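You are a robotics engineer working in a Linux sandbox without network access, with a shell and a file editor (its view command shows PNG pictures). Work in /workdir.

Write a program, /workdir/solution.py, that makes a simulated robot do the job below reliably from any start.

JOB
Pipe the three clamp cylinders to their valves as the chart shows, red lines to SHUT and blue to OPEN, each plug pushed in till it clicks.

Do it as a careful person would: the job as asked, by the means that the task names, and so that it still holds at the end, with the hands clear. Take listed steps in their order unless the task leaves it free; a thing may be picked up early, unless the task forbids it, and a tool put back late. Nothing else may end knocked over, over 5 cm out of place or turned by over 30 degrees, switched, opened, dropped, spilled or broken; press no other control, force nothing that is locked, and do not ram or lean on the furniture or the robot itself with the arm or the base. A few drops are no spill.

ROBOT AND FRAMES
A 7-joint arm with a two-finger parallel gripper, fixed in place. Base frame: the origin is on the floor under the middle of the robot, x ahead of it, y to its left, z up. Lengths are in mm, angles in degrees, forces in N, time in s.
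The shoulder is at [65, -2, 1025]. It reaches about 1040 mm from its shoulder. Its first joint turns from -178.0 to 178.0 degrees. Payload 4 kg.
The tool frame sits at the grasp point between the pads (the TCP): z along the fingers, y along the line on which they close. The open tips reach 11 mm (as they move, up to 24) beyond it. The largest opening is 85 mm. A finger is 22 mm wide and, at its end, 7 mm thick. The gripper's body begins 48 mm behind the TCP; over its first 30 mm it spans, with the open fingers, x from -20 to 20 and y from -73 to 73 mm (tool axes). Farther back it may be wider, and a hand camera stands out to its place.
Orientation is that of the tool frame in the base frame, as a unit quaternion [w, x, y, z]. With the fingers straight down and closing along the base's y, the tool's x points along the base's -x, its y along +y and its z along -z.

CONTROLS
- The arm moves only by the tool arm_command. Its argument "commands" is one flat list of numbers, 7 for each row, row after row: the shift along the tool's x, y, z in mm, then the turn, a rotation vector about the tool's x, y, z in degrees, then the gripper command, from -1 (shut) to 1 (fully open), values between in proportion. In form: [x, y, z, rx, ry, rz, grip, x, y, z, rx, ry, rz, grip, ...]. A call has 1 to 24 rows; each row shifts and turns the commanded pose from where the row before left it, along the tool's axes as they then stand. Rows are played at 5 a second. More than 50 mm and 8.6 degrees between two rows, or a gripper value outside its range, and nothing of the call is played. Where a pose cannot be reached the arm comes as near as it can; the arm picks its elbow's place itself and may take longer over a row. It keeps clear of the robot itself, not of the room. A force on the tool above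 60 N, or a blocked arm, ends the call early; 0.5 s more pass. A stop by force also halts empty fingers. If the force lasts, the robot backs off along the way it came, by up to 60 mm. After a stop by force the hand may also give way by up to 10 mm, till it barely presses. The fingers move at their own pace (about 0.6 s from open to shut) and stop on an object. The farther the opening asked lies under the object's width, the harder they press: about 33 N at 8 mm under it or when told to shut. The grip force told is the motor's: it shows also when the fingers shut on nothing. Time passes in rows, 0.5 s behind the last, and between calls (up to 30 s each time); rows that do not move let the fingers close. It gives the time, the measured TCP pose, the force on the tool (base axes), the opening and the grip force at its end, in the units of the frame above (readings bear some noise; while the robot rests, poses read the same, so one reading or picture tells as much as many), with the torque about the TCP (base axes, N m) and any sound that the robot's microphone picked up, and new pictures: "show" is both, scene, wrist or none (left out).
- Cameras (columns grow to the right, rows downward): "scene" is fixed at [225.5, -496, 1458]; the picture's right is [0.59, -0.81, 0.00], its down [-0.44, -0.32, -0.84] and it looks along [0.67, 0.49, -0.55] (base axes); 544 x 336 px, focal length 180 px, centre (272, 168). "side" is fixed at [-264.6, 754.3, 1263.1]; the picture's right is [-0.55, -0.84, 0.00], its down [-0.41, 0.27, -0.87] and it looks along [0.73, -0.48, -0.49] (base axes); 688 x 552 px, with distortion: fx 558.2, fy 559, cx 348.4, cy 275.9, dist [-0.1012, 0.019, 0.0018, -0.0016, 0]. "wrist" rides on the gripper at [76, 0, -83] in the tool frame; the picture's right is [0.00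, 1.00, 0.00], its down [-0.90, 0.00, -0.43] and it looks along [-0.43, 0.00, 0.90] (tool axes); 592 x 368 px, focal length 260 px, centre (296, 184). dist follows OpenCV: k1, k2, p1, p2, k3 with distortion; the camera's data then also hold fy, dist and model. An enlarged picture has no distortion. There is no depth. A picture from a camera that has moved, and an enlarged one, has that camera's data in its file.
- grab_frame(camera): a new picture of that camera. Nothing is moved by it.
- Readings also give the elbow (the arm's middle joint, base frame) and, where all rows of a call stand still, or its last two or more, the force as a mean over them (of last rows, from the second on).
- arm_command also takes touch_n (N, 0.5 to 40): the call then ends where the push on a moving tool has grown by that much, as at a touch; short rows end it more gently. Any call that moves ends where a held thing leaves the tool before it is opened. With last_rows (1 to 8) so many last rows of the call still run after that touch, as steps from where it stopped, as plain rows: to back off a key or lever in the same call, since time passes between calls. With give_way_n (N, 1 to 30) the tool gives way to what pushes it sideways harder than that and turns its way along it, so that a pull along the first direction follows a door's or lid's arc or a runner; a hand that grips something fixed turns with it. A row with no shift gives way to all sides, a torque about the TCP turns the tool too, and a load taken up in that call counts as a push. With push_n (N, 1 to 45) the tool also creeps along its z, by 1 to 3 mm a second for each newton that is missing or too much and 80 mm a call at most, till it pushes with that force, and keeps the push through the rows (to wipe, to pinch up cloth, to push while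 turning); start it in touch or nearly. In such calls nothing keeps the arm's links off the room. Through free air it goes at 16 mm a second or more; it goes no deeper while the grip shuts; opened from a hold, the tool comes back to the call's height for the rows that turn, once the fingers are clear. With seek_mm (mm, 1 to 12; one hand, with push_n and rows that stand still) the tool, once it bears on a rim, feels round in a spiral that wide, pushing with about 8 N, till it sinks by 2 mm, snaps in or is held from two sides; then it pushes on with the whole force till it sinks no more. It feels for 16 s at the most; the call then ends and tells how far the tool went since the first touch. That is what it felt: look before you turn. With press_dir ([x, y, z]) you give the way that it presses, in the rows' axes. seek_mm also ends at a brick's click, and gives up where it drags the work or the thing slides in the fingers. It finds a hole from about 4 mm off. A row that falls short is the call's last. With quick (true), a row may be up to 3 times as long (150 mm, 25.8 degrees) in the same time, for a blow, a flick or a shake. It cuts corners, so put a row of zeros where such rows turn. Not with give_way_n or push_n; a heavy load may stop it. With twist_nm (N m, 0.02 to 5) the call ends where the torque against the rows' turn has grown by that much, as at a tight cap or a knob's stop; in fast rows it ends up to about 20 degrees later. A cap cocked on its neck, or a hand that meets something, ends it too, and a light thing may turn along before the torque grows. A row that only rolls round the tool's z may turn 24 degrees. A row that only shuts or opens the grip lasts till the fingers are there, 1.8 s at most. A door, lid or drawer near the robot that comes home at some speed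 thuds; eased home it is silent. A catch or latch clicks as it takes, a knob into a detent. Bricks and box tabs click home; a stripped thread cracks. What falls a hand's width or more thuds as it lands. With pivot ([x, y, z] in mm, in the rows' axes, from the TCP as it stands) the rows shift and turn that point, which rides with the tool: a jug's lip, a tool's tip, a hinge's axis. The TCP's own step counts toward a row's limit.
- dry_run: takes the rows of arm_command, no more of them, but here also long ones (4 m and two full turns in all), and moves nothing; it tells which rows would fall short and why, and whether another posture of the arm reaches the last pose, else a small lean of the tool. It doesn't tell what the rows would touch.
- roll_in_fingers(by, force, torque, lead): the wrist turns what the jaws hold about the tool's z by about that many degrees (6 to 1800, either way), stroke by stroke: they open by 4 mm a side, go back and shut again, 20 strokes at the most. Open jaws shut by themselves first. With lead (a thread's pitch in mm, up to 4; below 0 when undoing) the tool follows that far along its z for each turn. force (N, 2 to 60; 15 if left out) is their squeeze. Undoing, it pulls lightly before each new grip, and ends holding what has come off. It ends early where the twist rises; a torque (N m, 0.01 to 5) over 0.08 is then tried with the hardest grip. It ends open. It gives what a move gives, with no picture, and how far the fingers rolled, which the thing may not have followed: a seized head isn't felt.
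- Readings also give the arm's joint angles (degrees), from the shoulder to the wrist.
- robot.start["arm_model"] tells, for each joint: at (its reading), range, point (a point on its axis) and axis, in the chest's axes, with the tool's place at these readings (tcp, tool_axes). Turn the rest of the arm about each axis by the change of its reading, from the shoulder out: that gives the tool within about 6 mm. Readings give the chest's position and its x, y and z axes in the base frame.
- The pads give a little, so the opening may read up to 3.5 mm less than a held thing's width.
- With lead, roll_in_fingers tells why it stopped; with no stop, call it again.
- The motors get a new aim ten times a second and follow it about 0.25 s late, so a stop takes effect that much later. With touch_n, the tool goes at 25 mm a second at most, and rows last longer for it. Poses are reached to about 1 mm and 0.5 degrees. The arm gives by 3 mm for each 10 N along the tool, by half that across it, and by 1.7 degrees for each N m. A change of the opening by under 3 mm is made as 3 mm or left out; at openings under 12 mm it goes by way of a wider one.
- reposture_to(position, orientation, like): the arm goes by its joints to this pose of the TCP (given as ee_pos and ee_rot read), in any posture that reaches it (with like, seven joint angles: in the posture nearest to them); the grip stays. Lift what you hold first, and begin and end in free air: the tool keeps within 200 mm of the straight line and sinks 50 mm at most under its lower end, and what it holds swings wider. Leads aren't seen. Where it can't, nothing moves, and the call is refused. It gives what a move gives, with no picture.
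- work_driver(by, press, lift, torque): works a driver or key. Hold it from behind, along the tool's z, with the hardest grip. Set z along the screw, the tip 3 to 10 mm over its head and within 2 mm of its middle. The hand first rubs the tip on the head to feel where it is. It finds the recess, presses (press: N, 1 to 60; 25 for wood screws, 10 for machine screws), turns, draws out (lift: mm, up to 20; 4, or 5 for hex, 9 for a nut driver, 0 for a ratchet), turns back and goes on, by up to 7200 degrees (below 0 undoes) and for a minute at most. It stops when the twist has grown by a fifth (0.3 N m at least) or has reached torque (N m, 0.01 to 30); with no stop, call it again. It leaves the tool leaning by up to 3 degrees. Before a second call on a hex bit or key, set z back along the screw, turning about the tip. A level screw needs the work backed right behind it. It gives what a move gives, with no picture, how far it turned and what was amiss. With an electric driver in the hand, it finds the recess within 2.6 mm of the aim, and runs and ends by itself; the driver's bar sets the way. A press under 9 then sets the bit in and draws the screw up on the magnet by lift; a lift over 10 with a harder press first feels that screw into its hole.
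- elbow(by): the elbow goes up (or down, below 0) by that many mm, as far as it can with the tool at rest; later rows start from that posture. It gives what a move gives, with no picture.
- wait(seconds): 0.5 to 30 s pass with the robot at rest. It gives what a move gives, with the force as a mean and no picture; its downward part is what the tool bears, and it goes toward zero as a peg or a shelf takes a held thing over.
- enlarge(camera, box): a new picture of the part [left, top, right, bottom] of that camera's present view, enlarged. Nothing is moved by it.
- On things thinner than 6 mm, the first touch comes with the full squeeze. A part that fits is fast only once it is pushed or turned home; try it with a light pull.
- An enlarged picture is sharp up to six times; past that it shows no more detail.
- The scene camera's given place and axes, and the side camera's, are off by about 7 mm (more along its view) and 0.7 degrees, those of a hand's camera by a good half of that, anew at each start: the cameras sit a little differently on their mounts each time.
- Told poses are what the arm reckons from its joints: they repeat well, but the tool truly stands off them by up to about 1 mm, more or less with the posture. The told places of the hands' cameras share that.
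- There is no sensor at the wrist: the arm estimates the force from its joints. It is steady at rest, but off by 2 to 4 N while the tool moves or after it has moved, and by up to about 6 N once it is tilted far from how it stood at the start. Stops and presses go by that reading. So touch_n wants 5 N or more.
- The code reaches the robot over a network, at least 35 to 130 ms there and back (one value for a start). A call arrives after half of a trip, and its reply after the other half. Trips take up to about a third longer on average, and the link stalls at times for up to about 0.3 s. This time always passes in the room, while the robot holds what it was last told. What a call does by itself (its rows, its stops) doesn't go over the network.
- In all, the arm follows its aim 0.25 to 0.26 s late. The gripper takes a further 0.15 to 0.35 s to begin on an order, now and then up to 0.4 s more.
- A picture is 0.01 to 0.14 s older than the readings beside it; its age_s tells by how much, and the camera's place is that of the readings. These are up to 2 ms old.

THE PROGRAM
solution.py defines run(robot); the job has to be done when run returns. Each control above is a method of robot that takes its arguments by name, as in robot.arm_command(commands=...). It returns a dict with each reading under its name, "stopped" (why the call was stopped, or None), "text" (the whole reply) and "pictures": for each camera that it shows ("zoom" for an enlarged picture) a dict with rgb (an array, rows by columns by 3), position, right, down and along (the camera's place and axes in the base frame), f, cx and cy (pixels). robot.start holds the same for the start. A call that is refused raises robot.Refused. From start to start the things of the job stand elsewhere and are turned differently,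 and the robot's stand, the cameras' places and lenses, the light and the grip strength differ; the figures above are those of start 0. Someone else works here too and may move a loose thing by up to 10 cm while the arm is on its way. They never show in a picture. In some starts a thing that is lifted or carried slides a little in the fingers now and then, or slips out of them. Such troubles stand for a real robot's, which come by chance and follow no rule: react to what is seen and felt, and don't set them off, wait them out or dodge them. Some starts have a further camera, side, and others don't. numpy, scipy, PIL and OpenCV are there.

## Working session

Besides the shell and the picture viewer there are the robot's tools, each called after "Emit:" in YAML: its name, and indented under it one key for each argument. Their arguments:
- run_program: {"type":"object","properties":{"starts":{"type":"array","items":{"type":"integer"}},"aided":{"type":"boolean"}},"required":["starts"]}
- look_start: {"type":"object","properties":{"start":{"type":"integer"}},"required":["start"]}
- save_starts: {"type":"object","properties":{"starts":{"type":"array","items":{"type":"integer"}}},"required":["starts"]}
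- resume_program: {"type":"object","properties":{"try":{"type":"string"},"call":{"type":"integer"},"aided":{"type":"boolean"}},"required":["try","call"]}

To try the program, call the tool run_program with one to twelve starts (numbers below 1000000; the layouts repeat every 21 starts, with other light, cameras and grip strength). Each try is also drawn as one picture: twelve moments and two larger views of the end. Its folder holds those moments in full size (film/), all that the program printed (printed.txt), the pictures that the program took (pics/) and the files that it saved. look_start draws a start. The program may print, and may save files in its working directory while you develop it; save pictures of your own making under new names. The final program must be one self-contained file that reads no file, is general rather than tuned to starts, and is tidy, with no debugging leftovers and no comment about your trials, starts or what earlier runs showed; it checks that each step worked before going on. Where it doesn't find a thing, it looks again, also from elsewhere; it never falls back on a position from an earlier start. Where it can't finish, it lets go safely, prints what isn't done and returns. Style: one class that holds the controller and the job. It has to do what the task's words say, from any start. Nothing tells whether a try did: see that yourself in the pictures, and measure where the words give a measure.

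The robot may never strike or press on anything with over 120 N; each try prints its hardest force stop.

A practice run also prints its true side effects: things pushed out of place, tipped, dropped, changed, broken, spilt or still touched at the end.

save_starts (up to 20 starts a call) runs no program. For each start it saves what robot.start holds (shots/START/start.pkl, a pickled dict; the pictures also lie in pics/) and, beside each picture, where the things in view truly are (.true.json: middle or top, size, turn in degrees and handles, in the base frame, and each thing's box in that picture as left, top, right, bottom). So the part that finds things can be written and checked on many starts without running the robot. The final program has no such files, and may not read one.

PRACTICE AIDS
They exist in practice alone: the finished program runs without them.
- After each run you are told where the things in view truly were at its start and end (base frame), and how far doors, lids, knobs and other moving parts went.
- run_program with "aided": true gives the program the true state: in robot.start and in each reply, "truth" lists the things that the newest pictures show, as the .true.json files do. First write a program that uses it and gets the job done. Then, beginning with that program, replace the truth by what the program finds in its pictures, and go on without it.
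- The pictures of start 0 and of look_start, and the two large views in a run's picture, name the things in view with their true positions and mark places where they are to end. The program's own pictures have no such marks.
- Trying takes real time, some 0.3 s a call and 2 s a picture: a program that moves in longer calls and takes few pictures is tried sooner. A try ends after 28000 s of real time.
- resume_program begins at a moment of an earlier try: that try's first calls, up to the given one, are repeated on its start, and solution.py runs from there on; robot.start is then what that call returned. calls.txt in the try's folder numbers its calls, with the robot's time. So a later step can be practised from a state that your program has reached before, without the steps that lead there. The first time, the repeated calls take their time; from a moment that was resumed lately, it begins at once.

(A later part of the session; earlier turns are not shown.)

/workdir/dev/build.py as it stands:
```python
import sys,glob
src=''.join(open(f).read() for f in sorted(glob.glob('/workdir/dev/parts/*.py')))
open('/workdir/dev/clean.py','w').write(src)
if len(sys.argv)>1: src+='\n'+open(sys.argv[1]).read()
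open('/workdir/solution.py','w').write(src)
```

View /workdir/dev/v.png

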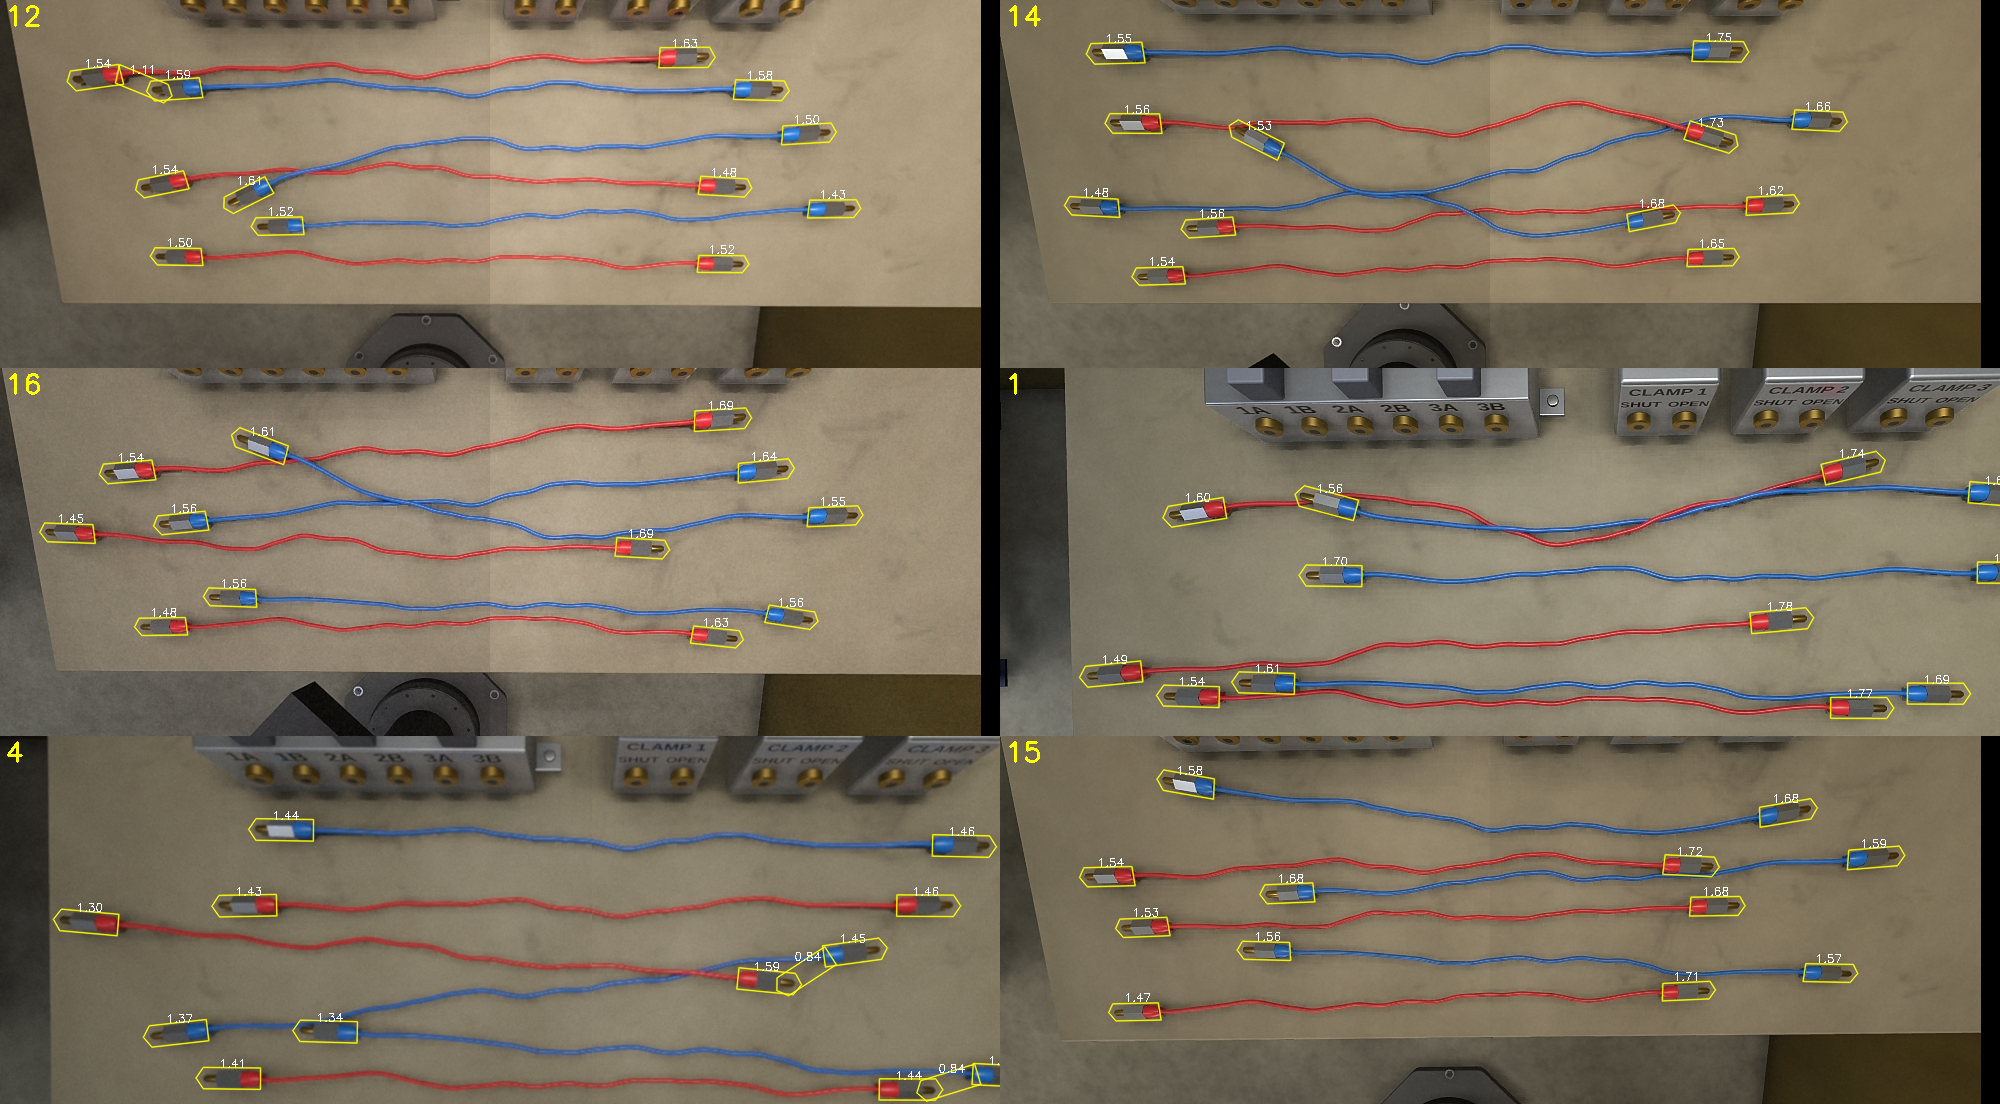

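```bash
cd /workdir && wc -l dev/parts/*.py dev/h_full.py dev/build.py && cat dev/parts/00_head.py dev/parts/10_arm.py
```

```text
  112 dev/parts/00_head.py
  151 dev/parts/10_arm.py
   64 dev/parts/20_cam.py
  145 dev/parts/30_ports.py
  164 dev/parts/40_lines.py
  146 dev/parts/50_plan.py
  182 dev/parts/60_act.py
   68 dev/parts/70_job.py
   65 dev/h_full.py
    5 dev/build.py
 1102 total
"""Pipe three clamp cylinders to their valves with six push-in air lines.

The hand camera finds the twelve ports and is calibrated on them.  Then, again and again, the
bench is surveyed from above, the lines are traced from plug to plug, and one plug is either
made free to be gripped or carried to its port, pushed home and tried with a light pull.

Lengths are in mm, angles in degrees, forces in N.  A heading is an angle about the upright.
"""
from itertools import combinations, product
from types import SimpleNamespace as Record

import cv2
import numpy as np
from scipy.ndimage import map_coordinates
from scipy.optimize import least_squares, linear_sum_assignment, minimize
from scipy.spatial import cKDTree
from scipy.spatial.transform import Rotation

RED, BLUE, BRASS = range(3)

# The chart, in the order in which the valve ports and the clamp ports stand from left to right.
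CHART = (("1A", "clamp 1 SHUT", RED), ("1B", "clamp 1 OPEN", BLUE),
         ("2A", "clamp 2 SHUT", RED), ("2B", "clamp 2 OPEN", BLUE),
         ("3A", "clamp 3 SHUT", RED), ("3B", "clamp 3 OPEN", BLUE))

# The parts.
PORT_PITCH = 36.0       # between the ports of one block
PORT_HEIGHT = 40.0      # of a port's axis over the bench
COLLAR = 8.0            # a port's collar stands out this far from its block
PLUG_HALF = 24.0        # from a plug's middle to its nose, and to its tail
PLUG_WIDTH = 16.0
PLUG_AXIS = 7.0         # height of a lying plug's axis
SEATED = 13.0           # a seated plug's middle is this far in front of the collar
HOSE_AXIS = 2.3         # height of a lying hose's axis
HOSE_LENGTH = 533.0

# The hand.
FINGER_REACH = 23.5     # of the nearly shut fingers beyond the TCP
FINGER_HALF = 11.0
TILT = 15.0             # the fingers lean this far toward the nose of the plug they hold
CLEAR_ROWS = 222        # picture rows above the open fingers
GRIP_OPENING = 23.0     # about a plug
PINCH_OPENING = 14.0    # about a hose

# Camera places for a survey: right of the first port, beyond the collars, over the bench.
SURVEY_STATIONS = ((245, -145, 455), (330, -170, 500), (130, -170, 500), (245, -110, 560))

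UP = np.array([0.0, 0.0, 1.0])
HELD_AXIS = np.array([np.cos(np.radians(TILT)), 0.0, np.sin(np.radians(TILT))])     # of a firmly held plug,
HELD_NOSE = np.array([-0.8, 0.0, 20.4]) + PLUG_HALF * HELD_AXIS                     # in the tool's frame


def unit(vector):
    return vector / np.linalg.norm(vector)


def wrap(angle):
    return (angle + 180.0) % 360.0 - 180.0


def ahead(heading):
    return np.array([np.cos(np.radians(heading)), np.sin(np.radians(heading)), 0.0])


def heading_of(vector):
    return float(np.degrees(np.arctan2(vector[1], vector[0])))


def tool_axes(heading, tilt):
    """Tool axes as columns: the camera toward the heading, the fingers leaning that way."""
    cos, sin = np.cos(np.radians(tilt)), np.sin(np.radians(tilt))
    x, z = ahead(heading) * cos + UP * sin, ahead(heading) * sin - UP * cos
    return np.column_stack([x, np.cross(z, x), z])


def grid(*values):
    """All combinations of the values, as rows."""
    return np.stack(np.meshgrid(*values, indexing="ij"), -1).reshape(-1, len(values)).astype(float)


def placed(points, poses):
    """Points of a thing's own frame (ahead, left, up) for each (x, y, z, heading) pose of the thing."""
    poses = np.asarray(poses)[..., None, :]
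    cos, sin = np.cos(np.radians(poses[..., 3])), np.sin(np.radians(poses[..., 3]))
    along, left, up = np.asarray(points, float).T
    return poses[..., :3] + np.stack(np.broadcast_arrays(along * cos - left * sin, along * sin + left * cos, up), -1)


def relative(points, pose):
    """Points as (ahead, left) of an (x, y, z, heading) pose."""
    return (points - pose[:3]) @ np.column_stack([ahead(pose[3]), ahead(pose[3] + 90)])


def disc(radius):
    return cv2.getStructuringElement(cv2.MORPH_ELLIPSE, (2 * radius + 1, 2 * radius + 1))


def sample(image, points):
    """Values of an image at (column, row) points, zero outside it."""
    return map_coordinates(image, [points[..., 1], points[..., 0]], order=1)


def tints(rgb, bench):
    """How red, blue and brassy each pixel is (0 to 1), with the bench's colour taken as grey."""
    image = cv2.GaussianBlur(rgb.astype(np.float32), (0, 0), 0.6) * np.float32(bench.mean() / bench)
    r, g, b = np.moveaxis(image, 2, 0)
    total = r + g + b + 30
    red = (r - g - np.abs(g - b)) / total
    blue = (b - r) / total
    brass = (g - b - 1.5 * np.maximum(0, r - g - 0.9 * (g - b))) / total
    return np.clip(np.dstack([(red - 0.03) / 0.2, (blue - 0.13) / 0.2, (brass - 0.02) / 0.12]), 0, 1)


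class GiveUp(Exception):
    """The job cannot be carried on."""


class PipingJob:
    """The controller and the job."""

    def __init__(self, robot):
        self.robot = robot
        self.reply = robot.start
        self.opening = 85.0
        model = robot.start["arm_model"]
        chest = np.array(robot.start["chest position"], float)
        self.joint_zero = np.array(model["at"], float)
        self.joint_range = np.array(model["range"], float)
        self.joint_points = np.array(model["point"], float) + chest
        self.joint_axes = np.array([unit(np.array(axis, float)) for axis in model["axis"]])
        self.tool_zero = np.array(model["tcp"], float) + chest, np.array(model["tool_axes"], float).T
        self.shoulder = self.joint_points[1]
        wrist = robot.start["pictures"]["wrist"]
        self.lens = Record(f=wrist["f"], centre=np.array([wrist["cx"], wrist["cy"]]),
                           size=np.array(wrist["rgb"].shape[1::-1]),
                           place=self.axes.T @ (wrist["position"] - self.position),
                           axes=self.axes.T @ np.column_stack([wrist[k] for k in ("right", "down", "along")]))
        self.mount = np.zeros(6)            # the camera's true shift and turn on its mount
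        self.bench_colour = np.ones(3)
        self.bench = self.shoulder[2] - 300.0   # height of the bench: a guess until it is measured
        self.ports = None                   # middles of the twelve bores, from left to right
        self.heading = None                 # of a plug going into a port
        self.plugged = set()                # ports that hold a plug
        self.work_area = None               # part of the bench where the plugs were first seen
        self.mishaps = []                   # where a grip went wrong, and which kind of grip

    # ------------------------------------------------------------------ the arm

    @property
    def position(self):
        return np.array(self.reply["ee_pos"], float)

    @property
    def axes(self):
        w, x, y, z = self.reply["ee_rot"]
        return Rotation.from_quat([x, y, z, w]).as_matrix()

    @property
    def force(self):
        return np.array(self.reply["wrist_force"], float)

    def posture(self, position, axes):
        """Joint angles that reach a pose with the elbow up and room to spare, or None."""
        bearing = heading_of(position - self.joint_points[0])
        joints = np.array([bearing, 35, 0, 90, 0, 50, wrap(heading_of(axes[:, 0]) - bearing)], float)
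        free = [0, 1, 3, 4, 5, 6]
        for _ in range(25):
            turn, shift, points, directions = np.eye(3), np.zeros(3), [], []
            steps = Rotation.from_rotvec(self.joint_axes * np.radians(joints - self.joint_zero)[:, None])
            for step, point, axis in zip(steps.as_matrix(), self.joint_points, self.joint_axes):
                points.append(turn @ point + shift)
                directions.append(turn @ axis)
                turn, shift = turn @ step, shift + turn @ (point - step @ point)
            tcp = turn @ self.tool_zero[0] + shift
            twist = Rotation.from_matrix(axes @ (turn @ self.tool_zero[1]).T).as_rotvec()
            error = np.r_[position - tcp, 300 * twist]
            if np.linalg.norm(error) < 0.5:
                inside = np.all(np.abs(joints - self.joint_range.mean(1)) < np.ptp(self.joint_range, axis=1) / 2 - 6)
                return joints if inside and joints[3] > 16 and joints[5] > 8 and abs(joints[4]) < 100 else None
            jacobian = np.hstack([np.cross(directions, tcp - np.array(points)), 300 * np.array(directions)]).T[:, free]
            change = np.degrees(np.linalg.solve(jacobian.T @ jacobian + 25 * np.eye(6), jacobian.T @ error))
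            joints[free] += change * min(1.0, 25 / np.abs(change).max())
        return None

    def play(self, rows, **options):
        """Play rows of shift and turn at the present opening, until they end or the arm is stopped."""
        grip = float(np.clip(self.opening / 42.5 - 1, -1, 1))
        for first in range(0, len(rows), 24):
            commands = [float(value) for row in rows[first:first + 24] for value in (*row, grip)]
            self.reply = self.robot.arm_command(commands=commands, **options)
            if self.reply["stopped"]:
                return False
        return True

    def travel(self, *poses, step=40.0, opening=None):
        """Go through free air along (position, axes) poses; tell whether the last was reached."""
        if opening is not None:
            self.opening = opening
        rows, position, axes = [], self.position, self.axes
        for goal, goal_axes in poses:
            turn = Rotation.from_matrix(axes.T @ goal_axes).as_rotvec()
            count = max(1, int(np.ceil(max(np.linalg.norm(goal - position) / step,
                                           np.degrees(np.linalg.norm(turn)) / 7.5))))
            for _ in range(count):
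                rows.append([*(axes.T @ (goal - position) / count), *np.degrees(turn / count)])
                axes = axes @ Rotation.from_rotvec(turn / count).as_matrix()
            position = goal
        played = self.play(rows + [[0.0] * 6])
        askew = np.degrees(Rotation.from_matrix(self.axes.T @ axes).magnitude())
        return played and np.linalg.norm(self.position - position) < 8 and askew < 3

    def settle(self, position, axes):
        """Go to a pose near by as exactly as the arm can."""
        for _ in range(3):
            if not self.travel((position, axes), step=20):
                return False
            if np.linalg.norm(self.position - position) < 0.7:
                break
        return True

    def shift(self, vector, step=20.0, still=1, **options):
        """Shift the commanded pose, in touch with things or not; False if the arm was stopped."""
        count = max(1, int(np.ceil(np.linalg.norm(vector) / step)))
        return self.play([[*(self.axes.T @ vector / count), 0, 0, 0]] * count + [[0.0] * 6] * still, **options)

    def set_opening(self, opening):
        self.opening = opening
        self.play([[0.0] * 6])
        return self.reply["grip_width"]

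    def swing(self, position, axes):
        """Poses on the way to a pose that turn the hand the way its last joint allows."""
        base = self.joint_points[0]
        bearings = [heading_of(point - base) for point in (self.position, position)]
        headings = [heading_of(frame[:, 1]) + 90 for frame in (self.axes, axes)]
        rolls = [wrap(heading - bearing) for heading, bearing in zip(headings, bearings)]
        turn = rolls[1] - rolls[0] + wrap(bearings[1] - bearings[0])
        tilts = [np.degrees(np.arcsin(frame[2, 0])) for frame in (self.axes, axes)]
        return [(self.position + (position - self.position) * part,
                 tool_axes(headings[0] + turn * part, tilts[0] + (tilts[1] - tilts[0]) * part))
                for part in (1 / 3, 2 / 3)] + [(position, axes)]

    def fly(self, position, axes, opening=None):
        """Take the empty hand, high over the jig, to a pose and leave the arm in an easy posture."""
        if opening is not None:
            self.opening = opening
        joints = self.posture(position, axes)
        if joints is None:
            return False
        if self.travel(*self.swing(position, axes), step=48) and \
                np.abs(joints - self.reply["joint angles"]).max() < 40:
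            return True
        return self.reposture(position, axes, joints)

    def reposture(self, position, axes, joints):
        x, y, z, w = Rotation.from_matrix(axes).as_quat()
        try:
            self.reply = self.robot.reposture_to(position=[float(v) for v in position], orientation=[w, x, y, z],
                                                 like=[float(v) for v in joints])
        except self.robot.Refused:
            return False
        return np.linalg.norm(self.position - position) < 8
```

```bash
cd /workdir && cat dev/parts/20_cam.py dev/parts/30_ports.py
```

```text
    # ------------------------------------------------------------------ the camera

    def camera(self, place, axes, mount=None):
        """True place and axes of the hand camera, from the told ones."""
        mount = self.mount if mount is None else mount
        return place + axes @ mount[:3], axes @ Rotation.from_rotvec(np.radians(mount[3:])).as_matrix()

    def view_of(self, picture):
        return Record(rgb=picture["rgb"], tints=tints(picture["rgb"], self.bench_colour), f=picture["f"],
                      centre=np.array([picture["cx"], picture["cy"]]) - 0.5, place=np.array(picture["position"]),
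                      axes=np.column_stack([picture[k] for k in ("right", "down", "along")]))

    def project(self, view, points, mount=None):
        place, axes = self.camera(view.place, view.axes, mount)
        local = (points - place) @ axes
        return view.centre + view.f * local[..., :2] / np.maximum(local[..., 2:], 1e-3)

    def on_level(self, view, pixels, height):
        """Where the rays of these pixels meet a level plane."""
        place, axes = self.camera(view.place, view.axes)
        rays = np.concatenate([(pixels - view.centre) / view.f, np.ones_like(pixels[..., :1])], -1) @ axes.T
        return place + rays * (height - place[2]) / rays[..., 2:]

    def look(self, points=None, margin=0.0):
        """A new view: the whole picture, or the part that shows these points, enlarged."""
        if points is None:
            return self.view_of(self.robot.grab_frame(camera="wrist")["pictures"]["wrist"])
        now = Record(f=self.lens.f, centre=self.lens.centre, place=self.position + self.axes @ self.lens.place,
                     axes=self.axes @ self.lens.axes)
        points = np.reshape(points, (-1, 1, 3)) + margin * np.vstack([now.axes.T[:2], -now.axes.T[:2]])
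        pixels = np.clip(self.project(now, points.reshape(-1, 3)), 0, self.lens.size)
        return self.enlarged(pixels.min(0), pixels.max(0))

    def enlarged(self, low, high):
        size = self.lens.size * np.clip(np.max((high - low) / self.lens.size), 1 / 6, 0.98)
        low = np.clip((low + high - size) / 2, 0, self.lens.size - size)
        reply = self.robot.enlarge(camera="wrist", box=[int(round(v)) for v in (*low, *(low + size))])
        return self.view_of(reply["pictures"]["zoom"])

    def joined(self, left, right):
        """One view out of two that were enlarged alike, side by side."""
        offset = int(round(left.centre[0] - right.centre[0]))
        seam = (offset + left.rgb.shape[1]) // 2
        both = Record(**vars(left))
        both.rgb = np.hstack([left.rgb[:, :seam], right.rgb[:, seam - offset:]])
        both.tints = tints(both.rgb, self.bench_colour)
        return both

    def read(self, view, tint, points):
        """One tint of a view at points in space."""
        return sample(view.tints[..., tint], self.project(view, points))

    def flatten(self, view, corner, across, down, shape):
        """The view as it lies on a plane: pixel (column, row) is at corner + column * across + row * down."""
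        place, axes = self.camera(view.place, view.axes)
        lens = np.array([[view.f, 0, view.centre[0]], [0, view.f, view.centre[1]], [0, 0, 1]])
        warp = lens @ axes.T @ np.column_stack([across, down, corner - place])
        return cv2.warpPerspective(np.float32(view.rgb), warp, shape, flags=cv2.INTER_LINEAR | cv2.WARP_INVERSE_MAP)

    def camera_pose(self, place, heading, tilt=TILT):
        """The tool pose that puts the camera at a place."""
        axes = tool_axes(heading, tilt)
        return place - axes @ self.lens.place, axes

    # ------------------------------------------------------------------ the ports

    def red_points(self, view):
        """Points of the bench that show red in a view."""
        rows, columns = np.nonzero(view.tints[..., 0] > 0.35)
        points = self.on_level(view, np.column_stack([columns, rows]).astype(float), self.bench)
        return points[np.linalg.norm(points - self.shoulder, axis=1) < 1100]

    def balance_colours(self, view):
        """Take the colour around the red lines as the bench's."""
        red = (view.tints[..., 0] > 0.35).astype(np.uint8)
        around = cv2.dilate(red, disc(9)) > cv2.dilate(red, disc(4))
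        if around.sum() > 1500:
            self.bench_colour = np.maximum(np.median(view.rgb[around], axis=0), 1.0)
            view.tints = tints(view.rgb, self.bench_colour)

    def collar_row(self, view):
        """The collars in a view from above: the six evenly spaced valve ports, then those in line with them."""
        count, _, stats, middles = cv2.connectedComponentsWithStats((view.tints[..., 2] > 0.4).astype(np.uint8))
        blobs = self.on_level(view, middles, self.bench + PORT_HEIGHT)
        areas = stats[:, cv2.CC_STAT_AREA] * (np.linalg.norm(blobs - view.place, axis=1) / view.f) ** 2
        keep = (areas > 45) & (areas < 700) & (np.arange(count) > 0)
        blobs, middles, areas = blobs[keep], middles[keep], areas[keep]
        if len(blobs) < 6:
            return None
        tree, best = cKDTree(blobs), None
        for first, last in combinations(blobs, 2):
            pitch = np.linalg.norm(last - first) / 5
            if 0.6 < pitch / PORT_PITCH < 1.6:
                gaps, found = tree.query(np.linspace(first, last, 6))
                if gaps.max() < 0.12 * pitch and areas[found].min() > 0.5 * areas[found].max() \
                        and (best is None or gaps.sum() < best[0]):
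                    best = gaps.sum(), found, pitch
        if best is None:
            return None
        _, found, pitch = best
        height = view.place[2] - (view.place[2] - self.bench - PORT_HEIGHT) * PORT_PITCH / pitch
        blobs = self.on_level(view, middles, height)
        right = unit(blobs[found[-1]] - blobs[found[0]])
        if np.cross(UP, right) @ (blobs[found[0]] - self.joint_points[0]) < 0:
            right, found = -right, found[::-1]
        along, aside = (blobs - blobs[found[-1]]) @ right, (blobs - blobs[found[-1]]) @ np.cross(UP, right)
        others = [i for i in np.argsort(along) if 50 < along[i] < 550 and abs(aside[i]) < 15 + 0.03 * along[i]
                  and areas[i] > 0.55 * np.median(areas[found])]
        pairs = [(a, b) for a, b in combinations(others, 2)
                 if np.hypot(along[b] - along[a] - PORT_PITCH, aside[b] - aside[a]) < 5]
        return blobs[[*found, *(i for pair in pairs for i in pair)]]

    def find_jig(self):
        """Look down on the bench, first where red was seen and then all round, until twelve ports show."""
        base = self.joint_points[0]
        seen = np.vstack([self.red_points(self.view_of(self.robot.start["pictures"][name]))
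                          for name in ("scene", "wrist") if name in self.robot.start["pictures"]])
        bearing = heading_of((np.median(seen, axis=0) if len(seen) > 20 else self.position) - base)
        height = self.shoulder[2] + 180
        self.travel((self.position + UP * max(0.0, height - 100 - self.position[2]), self.axes), opening=85.0)
        for turn in (0, 35, -35, 70, -70, 105, -105):
            heading = wrap(bearing + turn)
            place = base + ahead(heading) * 500
            for _ in range(4):
                position, axes = self.camera_pose(np.array([*place[:2], height]), heading)
                joints = self.posture(position, axes)
                if joints is None or not self.reposture(position, axes, joints):
                    break
                view = self.look()
                self.balance_colours(view)
                row = self.collar_row(view)
                if row is None:
                    red = self.red_points(view)
                    if len(red) < 100 or np.linalg.norm(np.median(red, axis=0)[:2] - place[:2]) < 30:
                        break
                    place = np.median(red, axis=0)
                    continue
                heading = heading_of(row[-1] - row[0]) + 90
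                self.bench = row[0, 2] - PORT_HEIGHT
                if len(row) == 12:
                    self.ports, self.heading = row, heading
                    return
                place = row[5] + ahead(heading - 90) * 80 - ahead(heading) * 170
        raise GiveUp("the twelve ports were not found")

    def bore_in(self, view, port, reach):
        """The pixel of the bore that lies within reach of a place, or None."""
        scale, half = 0.25, int((reach + 9) * 4)
        right = ahead(self.heading - 90)
        corner = port + (UP - right) * half * scale
        rim = self.project(view, port + np.array([a * right + b * UP for a in (-8, 8) for b in (-8, 8)]))
        if rim.min() < 0 or np.any(rim > self.lens.size):
            return None
        face = self.flatten(view, corner, right * scale, -UP * scale, (2 * half + 1,) * 2)
        _, green, blue = np.moveaxis(cv2.GaussianBlur(face, (0, 0), 2) / self.bench_colour, 2, 0)
        brass = np.float32(np.clip(((green - blue) / (green + blue + 0.2) - 0.03) / 0.16, 0, 1))
        radius = np.hypot(*np.mgrid[-32:33, -32:33]) * scale
        ring, hole = (radius > 5.6) & (radius < 7.6), radius < 4.2
        match = cv2.matchTemplate(brass, np.float32(ring / ring.sum() - hole / hole.sum()), cv2.TM_CCORR)
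        row, column = np.unravel_index(np.argmax(match), match.shape)
        if match[row, column] < 0.55:
            return None
        dark = np.clip(0.8 - brass[row:row + 65, column:column + 65], 0, 0.6) * (radius < 6.6)
        rows, columns = np.mgrid[:65, :65]
        middle = np.array([column + (dark * columns).sum() / dark.sum(), row + (dark * rows).sum() / dark.sum()])
        return self.project(view, corner + (right * middle[0] - UP * middle[1]) * scale)

    def adjust(self, sightings):
        """Fit the bores' places and the camera's mount to (view, port, pixel) sightings; tell if they agree."""
        guess = self.ports.copy()

        def errors(values):
            mount, ports = values[:6], values[7:].reshape(12, 3)
            off_line = (ports - ports.mean(0)) @ np.column_stack([ahead(values[6]), UP])
            misses = [(self.project(view, ports[number], mount) - pixel)
                      * np.linalg.norm(ports[number] - view.place) / view.f / 0.3
                      for view, number, pixel in sightings]
            pitches = np.linalg.norm(np.diff(ports, axis=0), axis=1)[[0, 1, 2, 3, 4, 6, 8, 10]]
            return np.concatenate([*misses, mount[:3] / (3, 3, 6), mount[3:] / 0.4, (ports - guess).ravel() / 30,
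                                   off_line.ravel() / 0.3, (pitches - PORT_PITCH) / 0.3])

        fit = least_squares(errors, np.r_[self.mount, self.heading, guess.ravel()], loss="soft_l1", f_scale=2.0)
        self.mount, self.heading, self.ports = fit.x[:6], fit.x[6], fit.x[7:].reshape(12, 3)
        self.bench = self.ports[:, 2].mean() - PORT_HEIGHT
        return np.percentile(np.abs(fit.fun), 90) < 3

    def measure_ports(self):
        """See every bore from several sides; that also calibrates the camera."""
        views, sightings = [], []
        for lift, stations in ((0, ((3, 55), (3, 0), (3, -55), (9, -55), (9, 0), (9, 55))),
                               (30, ((9, 40), (9, -40), (3, -40), (3, 40)))):
            for middle, turn in stations:
                group = self.ports[middle - 3:middle + 3]
                place = group.mean(0) + UP * (270 + lift) - ahead(self.heading) * 150 \
                    + ahead(self.heading + 90) * 95 * np.sign(turn)
                for tilt in (TILT, TILT - 8) if turn else (27, 23, 19):
                    if self.fly(*self.camera_pose(place, self.heading + turn, tilt)):
                        views.append(self.look(group, 30))
                        break
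            for reach in (15, 8, 4):
                sightings = [(view, number, self.bore_in(view, port, reach))
                             for view in views for number, port in enumerate(self.ports)]
                sightings = [sighting for sighting in sightings if sighting[2] is not None]
                agreed = self.adjust(sightings)
            counts = np.bincount([number for _, number, _ in sightings], minlength=12)
            if agreed and counts[:6].sum() >= 9 and (counts[6::2] + counts[7::2]).min() >= 3:
                return
        raise GiveUp("the ports could not be measured")
```

```bash
cd /workdir && cat dev/parts/40_lines.py dev/parts/50_plan.py
```

```text
    # ------------------------------------------------------------------ plugs and hoses

    def plug_scores(self, view, colour, poses):
        """How well a plug, seen from above, fits at each pose: a coloured boot, a grey body, a brass nose."""
        def mean(tint, along, left, up):
            return self.read(view, tint, placed(grid(along, left, [up]), poses)).mean(-1)

        boot = (mean(colour, np.arange(-22, -10, 1.5), [-3, 0, 3], 5) + mean(colour, [-17, -14, -11], [-5.5, 5.5], 2)) / 2
        nose = mean(BRASS, np.arange(12, 24, 1.5), [-2.2, 0, 2.2], 2)
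        body = mean(colour, [-9.3, -8, -6, -3, 0, 3, 6], [-4, 0, 4], 6)
        by_boot = mean(colour, [-22, -19, -16, -13], [-8.5, 8.5], 0)
        by_nose = mean(BRASS, [12, 15, 18, 21], [-5, 5], 0) + mean(BRASS, [25, 26.5, 28], [-2, 0, 2], 0)
        return boot * (1 + nose) - 0.8 * body - 0.3 * by_boot - 0.4 * by_nose

    def fit_plug(self, view, colour, pose, spans):
        """The best fitting plug about a pose, sought within ever smaller spans."""
        for span in spans:
            steps = np.linspace(-span, span, 5)
            poses = pose + grid(steps, steps, [0], 3 * steps)
            scores = self.plug_scores(view, colour, poses)
            pose = poses[np.argmax(scores)]
        return Record(colour=colour, pose=pose, score=scores.max(), port=None)

    def plugs_in(self, view, colour):
        """The plugs of one colour that lie on the bench in a view, the surest first."""
        level = self.bench + PLUG_AXIS
        per_mm = view.f / (view.place[2] - level)
        starts = []
        for tint, blur, least, behind in ((colour, 3.5, 0.6, -16.0), (BRASS, 2.0, 0.15, 17.0)):
            image = cv2.GaussianBlur(view.tints[..., tint], (0, 0), blur * per_mm)
            peaks = (image > least) & (image >= cv2.dilate(image, disc(int(5 * per_mm))))
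            _, _, _, middles = cv2.connectedComponentsWithStats(peaks.astype(np.uint8))
            for spot in self.on_level(view, middles[1:], level):
                right, forward, _ = self.in_jig(spot)
                if -450 < right < 1000 and -480 < forward < 120:
                    poses = np.array([[*(spot - ahead(heading) * behind), heading] for heading in range(0, 360, 8)])
                    scores = self.plug_scores(view, colour, poses)
                    starts.append((scores.max(), poses[np.argmax(scores)]))
        fits = [self.fit_plug(view, colour, pose, (3, 1.2)) for score, pose in starts if score > 0.4]
        plugs = []
        for plug in sorted(fits, key=lambda fit: -fit.score):
            boot = placed([[-16, 0, 0]], plug.pose)[0]
            if plug.score > 0.8 and all(np.linalg.norm(placed([[-16, 0, 0]], other.pose)[0] - boot) > 10
                                         for other in plugs):
                plugs.append(plug)
        return plugs

    def in_jig(self, points):
        """Points as (right of the first port, beyond the collars' faces, over the bench)."""
        axes = np.column_stack([ahead(self.heading - 90), ahead(self.heading), UP])
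        return (points - self.ports[0]) @ axes + UP * PORT_HEIGHT

    def trace(self, view, plug, others):
        """Follow a plug's hose in all the ways it may run; give the cost and the path to each other plug."""
        level, step = self.bench + HOSE_AXIS, 5.0
        own = cv2.GaussianBlur(view.tints[..., plug.colour], (0, 0), 0.8)
        cover = cv2.dilate(view.tints[..., 1 - plug.colour], disc(2))
        toll = np.maximum(np.minimum(own / 0.85, 1.0), 0.6 * cover)
        toll = 2.5 * (1 - toll) ** 2
        tails = self.on_level(view, self.project(view, placed([[-PLUG_HALF, 0, 0]], [p.pose for p in (plug, *others)])),
                              level)[:, 0]
        bends = np.array([0, 4, -4, 10, -10, 18, -18, 30, -30])
        points, headings, costs = tails[:1], np.array([plug.pose[3] + 180.0]), np.zeros(1)
        history, best = [(points, np.zeros(1, int))], [(np.inf, 0, 0)] * len(others)
        for count in range(1, int((HOSE_LENGTH + 70) / step)):
            parents = np.repeat(np.arange(len(points)), len(bends))
            headings = (headings[:, None] + bends).ravel()
            costs = (costs[:, None] + (bends / 18.0) ** 2 * (0.3 if count < 3 else 1)).ravel()
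            stride = step * np.column_stack([np.cos(np.radians(headings)), np.sin(np.radians(headings)), 0 * headings])
            points = points[parents] + stride
            for spot in (points, points - stride / 2):
                costs = costs + (2.5 - sample(2.5 - toll, self.project(view, spot))) / 2
            order = np.argsort(costs)
            cells = np.round(np.column_stack([points[order, :2] / 1.5, headings[order] % 360 / 8])) @ [1e6, 1e2, 1]
            order = order[np.sort(np.unique(cells, return_index=True)[1])]
            regions = np.round(points[order, :2] / 20) @ [1e3, 1]
            by_region = np.argsort(regions, kind="stable")
            rank = np.arange(len(order)) - np.searchsorted(regions[by_region], regions[by_region])
            order = order[np.sort(by_region[rank < 30])][:450]
            points, headings, costs = points[order], headings[order], costs[order]
            history.append((points, parents[order]))
            for index, (other, tail) in enumerate(zip(others, tails[1:])):
                gaps = np.linalg.norm(tail - points, axis=1)
                slack = 4.0 if plug.port is None and other.port is None else 14.0
                excess = np.abs(count * step + gaps - HOSE_LENGTH) / slack
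                totals = costs + np.minimum(excess ** 2 / 2, 2 * excess) + (np.maximum(gaps - 4, 0) / 2) ** 2 \
                    + (wrap(headings - other.pose[3]) / 35) ** 2
                if totals.min() < best[index][0]:
                    best[index] = totals.min(), count, int(np.argmin(totals))
        found = []
        for (cost, count, index), tail in zip(best, tails[1:]):
            path = [tail]
            for points, parents in history[count::-1]:
                path.append(points[index])
                index = parents[index]
            found.append((min(cost, 150.0), np.array(path[::-1])))
        return found

    def seated_plug(self, port):
        pose = np.array([*(self.ports[port] - ahead(self.heading) * SEATED), self.heading])
        return Record(colour=CHART[port % 6][2], pose=pose, port=port)

    def is_seated(self, view, plug):
        """Whether a plug that seems to lie on the bench is really one that sticks in a port."""
        boots = [placed([[-16, 0, 0]], self.seated_plug(port).pose)[0] for port in self.plugged]
        seen = self.project(view, placed([[-16, 0, 0]], plug.pose)[0])
        return any(np.linalg.norm(self.project(view, boot) - seen) < 11 * view.f / np.linalg.norm(boot - view.place)
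                   for boot in boots)

    def lines_in(self, view, ends):
        """Pair plugs of one colour; a line's margin tells how much worse the best pairing without it is."""
        traces = {}
        for i, end in enumerate(ends):
            rest = [k for k in range(len(ends)) if k != i]
            if rest:
                traces.update(zip([(i, k) for k in rest], self.trace(view, end, [ends[k] for k in rest])))

        def pairings(rest):
            if not rest:
                yield 0.0, ()
                return
            first, others = rest[0], rest[1:]
            for cost, pairs in pairings(others):
                yield cost + 25.0, pairs
            for other in others:
                if ends[first].port is None or ends[other].port is None:
                    for cost, pairs in pairings([k for k in others if k != other]):
                        yield cost + min(traces[first, other][0], traces[other, first][0]), (*pairs, (first, other))

        ranked = sorted(pairings(list(range(len(ends)))))
        lines = []
        for pair in ranked[0][1]:
            margin = next(cost for cost, pairs in ranked if pair not in pairs) - ranked[0][0]
            a, b = min(pair, pair[::-1], key=lambda way: traces[way][0])
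            lines.append(Record(ends=(ends[a], ends[b]), path=traces[a, b][1], margin=margin))
        return lines

    def survey(self, station=0):
        """Look over the bench from above and find the lines that are not yet piped."""
        right, forward, height = SURVEY_STATIONS[station % len(SURVEY_STATIONS)]
        place = self.ports[0] + ahead(self.heading - 90) * right + ahead(self.heading) * forward \
            + UP * (height - PORT_HEIGHT)
        if not self.fly(*self.camera_pose(place, self.heading), opening=85.0):
            return None
        width, rows = self.lens.size[0], CLEAR_ROWS
        tile = rows * width / self.lens.size[1]
        view = self.joined(self.enlarged(np.array([0, 0]), np.array([tile, rows])),
                           self.enlarged(np.array([width - tile, 0]), np.array([width, rows])))
        scene = Record(view=view, plugs=[], lines=[])
        for colour in (RED, BLUE):
            filled = [port for port in self.plugged if CHART[port % 6][2] == colour]
            loose = [plug for plug in self.plugs_in(view, colour) if not self.is_seated(view, plug)][:7 - len(filled)]
            halves = [self.seated_plug(port) for port in filled if (port + 6) % 12 not in self.plugged]
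            scene.plugs += loose
            scene.lines += self.lines_in(view, halves + loose)
        scene.hoses = self.hoses_in(view)
        return scene

    def hoses_in(self, view):
        """The points of the bench that look covered by a hose or a boot."""
        stride = max(1, int(view.f / (view.place[2] - self.bench)))
        rows, columns = np.nonzero(view.tints[::stride, ::stride, :2].max(-1) > 0.5)
        return self.on_level(view, stride * np.column_stack([columns, rows]).astype(float), self.bench + HOSE_AXIS + 1)

    # ------------------------------------------------------------------ choosing grips

    def hand_pose(self, pose, tilt, tips):
        """The tool pose that has the fingers about an (x, y, z, heading) place, their lowest edge at a height."""
        axes = tool_axes(pose[3], tilt)
        middle = np.array([pose[0], pose[1], self.bench + tips + FINGER_HALF * axes[2, 0]])
        return middle - axes[:, 2] * FINGER_REACH + ahead(pose[3]) * 2.0 * np.sign(tilt), axes

    def jig_gap(self, position, axes, opening):
        """The least distance between the hand and the jig, its chart and the plugs in it."""
        half = opening / 2
        outline = ((FINGER_REACH, 11, half + 7), (12, 11, half + 13.5), (-4, 11, half + 13.5), (-20, 12, half + 13.5),
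                   (-27, 16, half + 32), (-37, 18, half + 38), (-47, 20, half + 44), (-58, 20, 62), (-69, 20, 68),
                   (-90, 40, 68), (-115, 45, 68))
        hand = np.vstack([grid([-x, 0, x], np.linspace(-y, y, 7), [z]) for z, x, y in outline]
                         + [grid([62, 82, 102], [-17, 0, 17], [-74, -115])])
        points = self.in_jig(position + hand @ axes.T)[:, None]
        spots = self.in_jig(self.ports)[:, 0]
        boxes = [(spots[0] - 36, spots[5] + 36, COLLAR, 72), (spots[0] - 10, spots[5] + 10, COLLAR + 8, 100),
                 (spots[0] - 62, spots[5] + 62, COLLAR + 12, 12), (spots[0] - 60, spots[11] + 60, 90, 265)]
        for middle in (spots[6::2] + spots[7::2]) / 2:
            boxes += [(middle - 37, middle + 37, COLLAR, 101), (middle - 16, middle + 16, COLLAR + 22, 142)]
        boxes += [(spot - 10, spot + 10, -40 if port in self.plugged else 0, PORT_HEIGHT + 10)
                  for port, spot in enumerate(spots)]
        left, right, front, top = np.array(boxes).T
        outside = [np.maximum(left - points[..., 0], points[..., 0] - right), front - points[..., 1], points[..., 2] - top]
        return np.linalg.norm(np.maximum(outside, 0), axis=0).min()

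    def can_take(self, pose, tilt, opening):
        """Whether the arm reaches a grip at the bench and the hand fits in beside the jig."""
        position, axes = self.hand_pose(pose, tilt, 0.0)
        return self.jig_gap(position, axes, opening) > 3 and self.posture(position, axes) is not None \
            and self.posture(position + UP * 60, axes) is not None

    def bodies(self, plugs, but=None):
        """Points that cover the lying plugs."""
        outline = np.vstack([grid(np.arange(-22, 11, 4), [-7, 0, 7], [0]), grid([14, 19, 24], [-3, 3], [0])])
        poses = [plug.pose for plug in plugs if plug is not but]
        return placed(outline, poses).reshape(-1, 3) if poses else np.zeros((0, 3))

    def without(self, view, hoses, plug):
        """Hose points of a view, less those that are a plug's own boot."""
        boot = grid(np.arange(-25, -8, 2), [0], [0])[:, None] + 6.75 * np.array(
            [[0, np.cos(angle), np.sin(angle)] for angle in np.radians(range(0, 360, 20))])
        outline = self.on_level(view, self.project(view, placed(boot.reshape(-1, 3), plug.pose)), self.bench + HOSE_AXIS + 1)
        return hoses[cKDTree(outline).query(hoses)[0] > 2.6]

    def grips_for(self, plug, view, hoses, bodies):
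        """Which grips suit a plug as it lies: "firm" to plug it in, "light" over the hoses beside it."""
        def count(points, along, aside):
            local = relative(points, plug.pose)
            return np.sum((local[:, 0] > along[0]) & (local[:, 0] < along[1]) & (np.abs(local[:, 1]) < aside))

        def covered(along, up):
            spots = placed(grid(along, [0], [up]), plug.pose)
            return np.maximum(self.read(view, RED, spots), self.read(view, BLUE, spots)).max() > 0.5

        reach = GRIP_OPENING / 2 + 8
        if count(bodies, (-14, 14), reach + 1) or covered(np.arange(-6, 11), 7.5):
            return []
        grips = []
        if count(self.without(view, hoses, plug), (-14, 14), reach) < 4 and not covered(np.arange(11, 25), 4.5) \
                and self.can_take(plug.pose, TILT, GRIP_OPENING):
            grips.append("firm")
        if self.can_take(plug.pose, 0, GRIP_OPENING):
            grips.append("light")
        return [grip for grip in grips if self.mishaps_at(plug.pose, grip) < 2]

    def mishaps_at(self, pose, grip):
        return sum(kind == grip and np.linalg.norm(place[:2] - pose[:2]) < 12 for place, kind in self.mishaps)

    def room_at(self, poses, clutter):
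        """Free room about a plug laid at each pose, up to what a firm grip needs with some to spare."""
        outline = grid([-22, -11, 0, 11, 22], [0], [0])
        gaps = clutter.query(placed(outline, poses)[..., :2])[0] + np.array([12, 0, 0, 0, 8])
        right, forward, _ = self.in_jig(poses[:, :3]).T
        low, high = self.work_area
        on_bench = (right > low[0]) & (right < high[0]) & (forward > low[1]) & (forward < high[1])
        return np.where(on_bench, np.minimum(gaps.min(-1), 36), -np.inf)

    def clutter_about(self, scene, plug, path):
        """A search tree of all that lies on the bench, but for a plug and the stretch of hose that moves with it."""
        hoses = self.without(scene.view, scene.hoses, plug)
        others = hoses[cKDTree(path).query(hoses)[0] > 5]
        return cKDTree(np.vstack([others, self.bodies(scene.plugs, plug), self.ports])[:, :2])

    def slack_for(self, places, length, mate):
        """Whether so much hose reaches from these places to the line's other plug, where that is fixed."""
        if mate.port is None:
            return np.ones(len(places), bool)
        return np.linalg.norm(places - placed([[-PLUG_HALF, 0, 0]], mate.pose), axis=1) < length - 25

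    def free_place(self, scene, plug, mate, path):
        """A pose near by where a plug can be gripped firmly, or None."""
        steps = np.arange(-150, 151, 10)
        poses = plug.pose + grid(steps, steps, [0], [0, -20, 20, -45, 45])
        moves = poses - plug.pose
        worth = self.room_at(poses, self.clutter_about(scene, plug, path[:12])) \
            - 0.05 * np.linalg.norm(moves[:, :2], axis=1) - 0.06 * np.abs(moves[:, 3])
        worth[~self.slack_for(placed([[-PLUG_HALF, 0, 0]], poses)[:, 0], HOSE_LENGTH, mate)] = -np.inf
        worth[np.linalg.norm(moves[:, :2], axis=1) < 15] = -np.inf
        for index in np.argsort(-worth)[:400]:
            pose = poses[index]
            if worth[index] > 12 and self.can_take(pose, TILT, GRIP_OPENING + 16) and self.can_take(pose, 0, GRIP_OPENING):
                return pose
        return None

    def best_tug(self, scene, plug, mate, path):
        """Where to pinch a plug's hose and which way to pull it, so that the plug comes to lie free."""
        pulls = np.array([ahead(heading) * length for heading in range(0, 360, 15) for length in (45, 80, 120, 170)])
        whole = cKDTree(path[:, :2])
        foreign = np.vstack([scene.hoses[whole.query(scene.hoses[:, :2])[0] > 5.5], self.bodies(scene.plugs)])
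        tugs = []
        for index in range(6, len(path) - 6, 2):
            length = np.linalg.norm(np.diff(path[:index + 1], axis=0), axis=1).sum()
            pinch = np.array([*path[index], heading_of(path[index - 2] - path[index + 2])])
            beside = np.abs(relative(foreign, pinch))
            own = np.abs(relative(path, pinch))
            if np.any((beside[:, 0] < 15) & (beside[:, 1] < PINCH_OPENING / 2 + 10)) or self.mishaps_at(pinch, "pinch") \
                    or np.any((own[:, 0] < 13) & (own[:, 1] > 3.5) & (own[:, 1] < 18)):
                continue
            holds = [(turn, tilt) for tilt in (8, 20) for turn in (0, 180)
                     if self.can_take(pinch + [0, 0, 0, turn], tilt, PINCH_OPENING)]
            if not holds:
                continue
            tails = np.tile(path[0], (len(pulls), 1))
            for part in np.linspace(0.05, 1, 20):
                toward = path[index] + pulls * part - tails
                distance = np.linalg.norm(toward, axis=1, keepdims=True)
                tails += toward * np.maximum(1 - length / distance, 0)
            poses = np.column_stack([tails - toward / distance * PLUG_HALF, np.degrees(np.arctan2(-toward[:, 1], -toward[:, 0]))])
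            worth = self.room_at(poses, self.clutter_about(scene, plug, path[:index + 8])) \
                - 0.03 * np.linalg.norm(pulls, axis=1) - 0.04 * length
            goals = self.in_jig(path[index] + pulls)
            usable = self.slack_for(path[index] + pulls, HOSE_LENGTH - length, mate) \
                & (np.linalg.norm(tails - path[0], axis=1) > 25) & (goals[:, 1] > self.work_area[0][1] - 10) \
                & (goals[:, 0] > self.work_area[0][0]) & np.isfinite(worth)
            turn, tilt = holds[0]
            tugs += [Record(worth=worth[k], pinch=pinch + [0, 0, 0, turn], tilt=tilt, pull=pulls[k], rest=poses[k],
                            colour=plug.colour) for k in np.flatnonzero(usable)]
        for tug in sorted(tugs, key=lambda tug: -tug.worth)[:1500]:
            if self.can_take(tug.rest, TILT, GRIP_OPENING + 20) \
                    and self.can_take(tug.pinch + [*tug.pull, 0], tug.tilt, PINCH_OPENING):
                return tug
        return None
```

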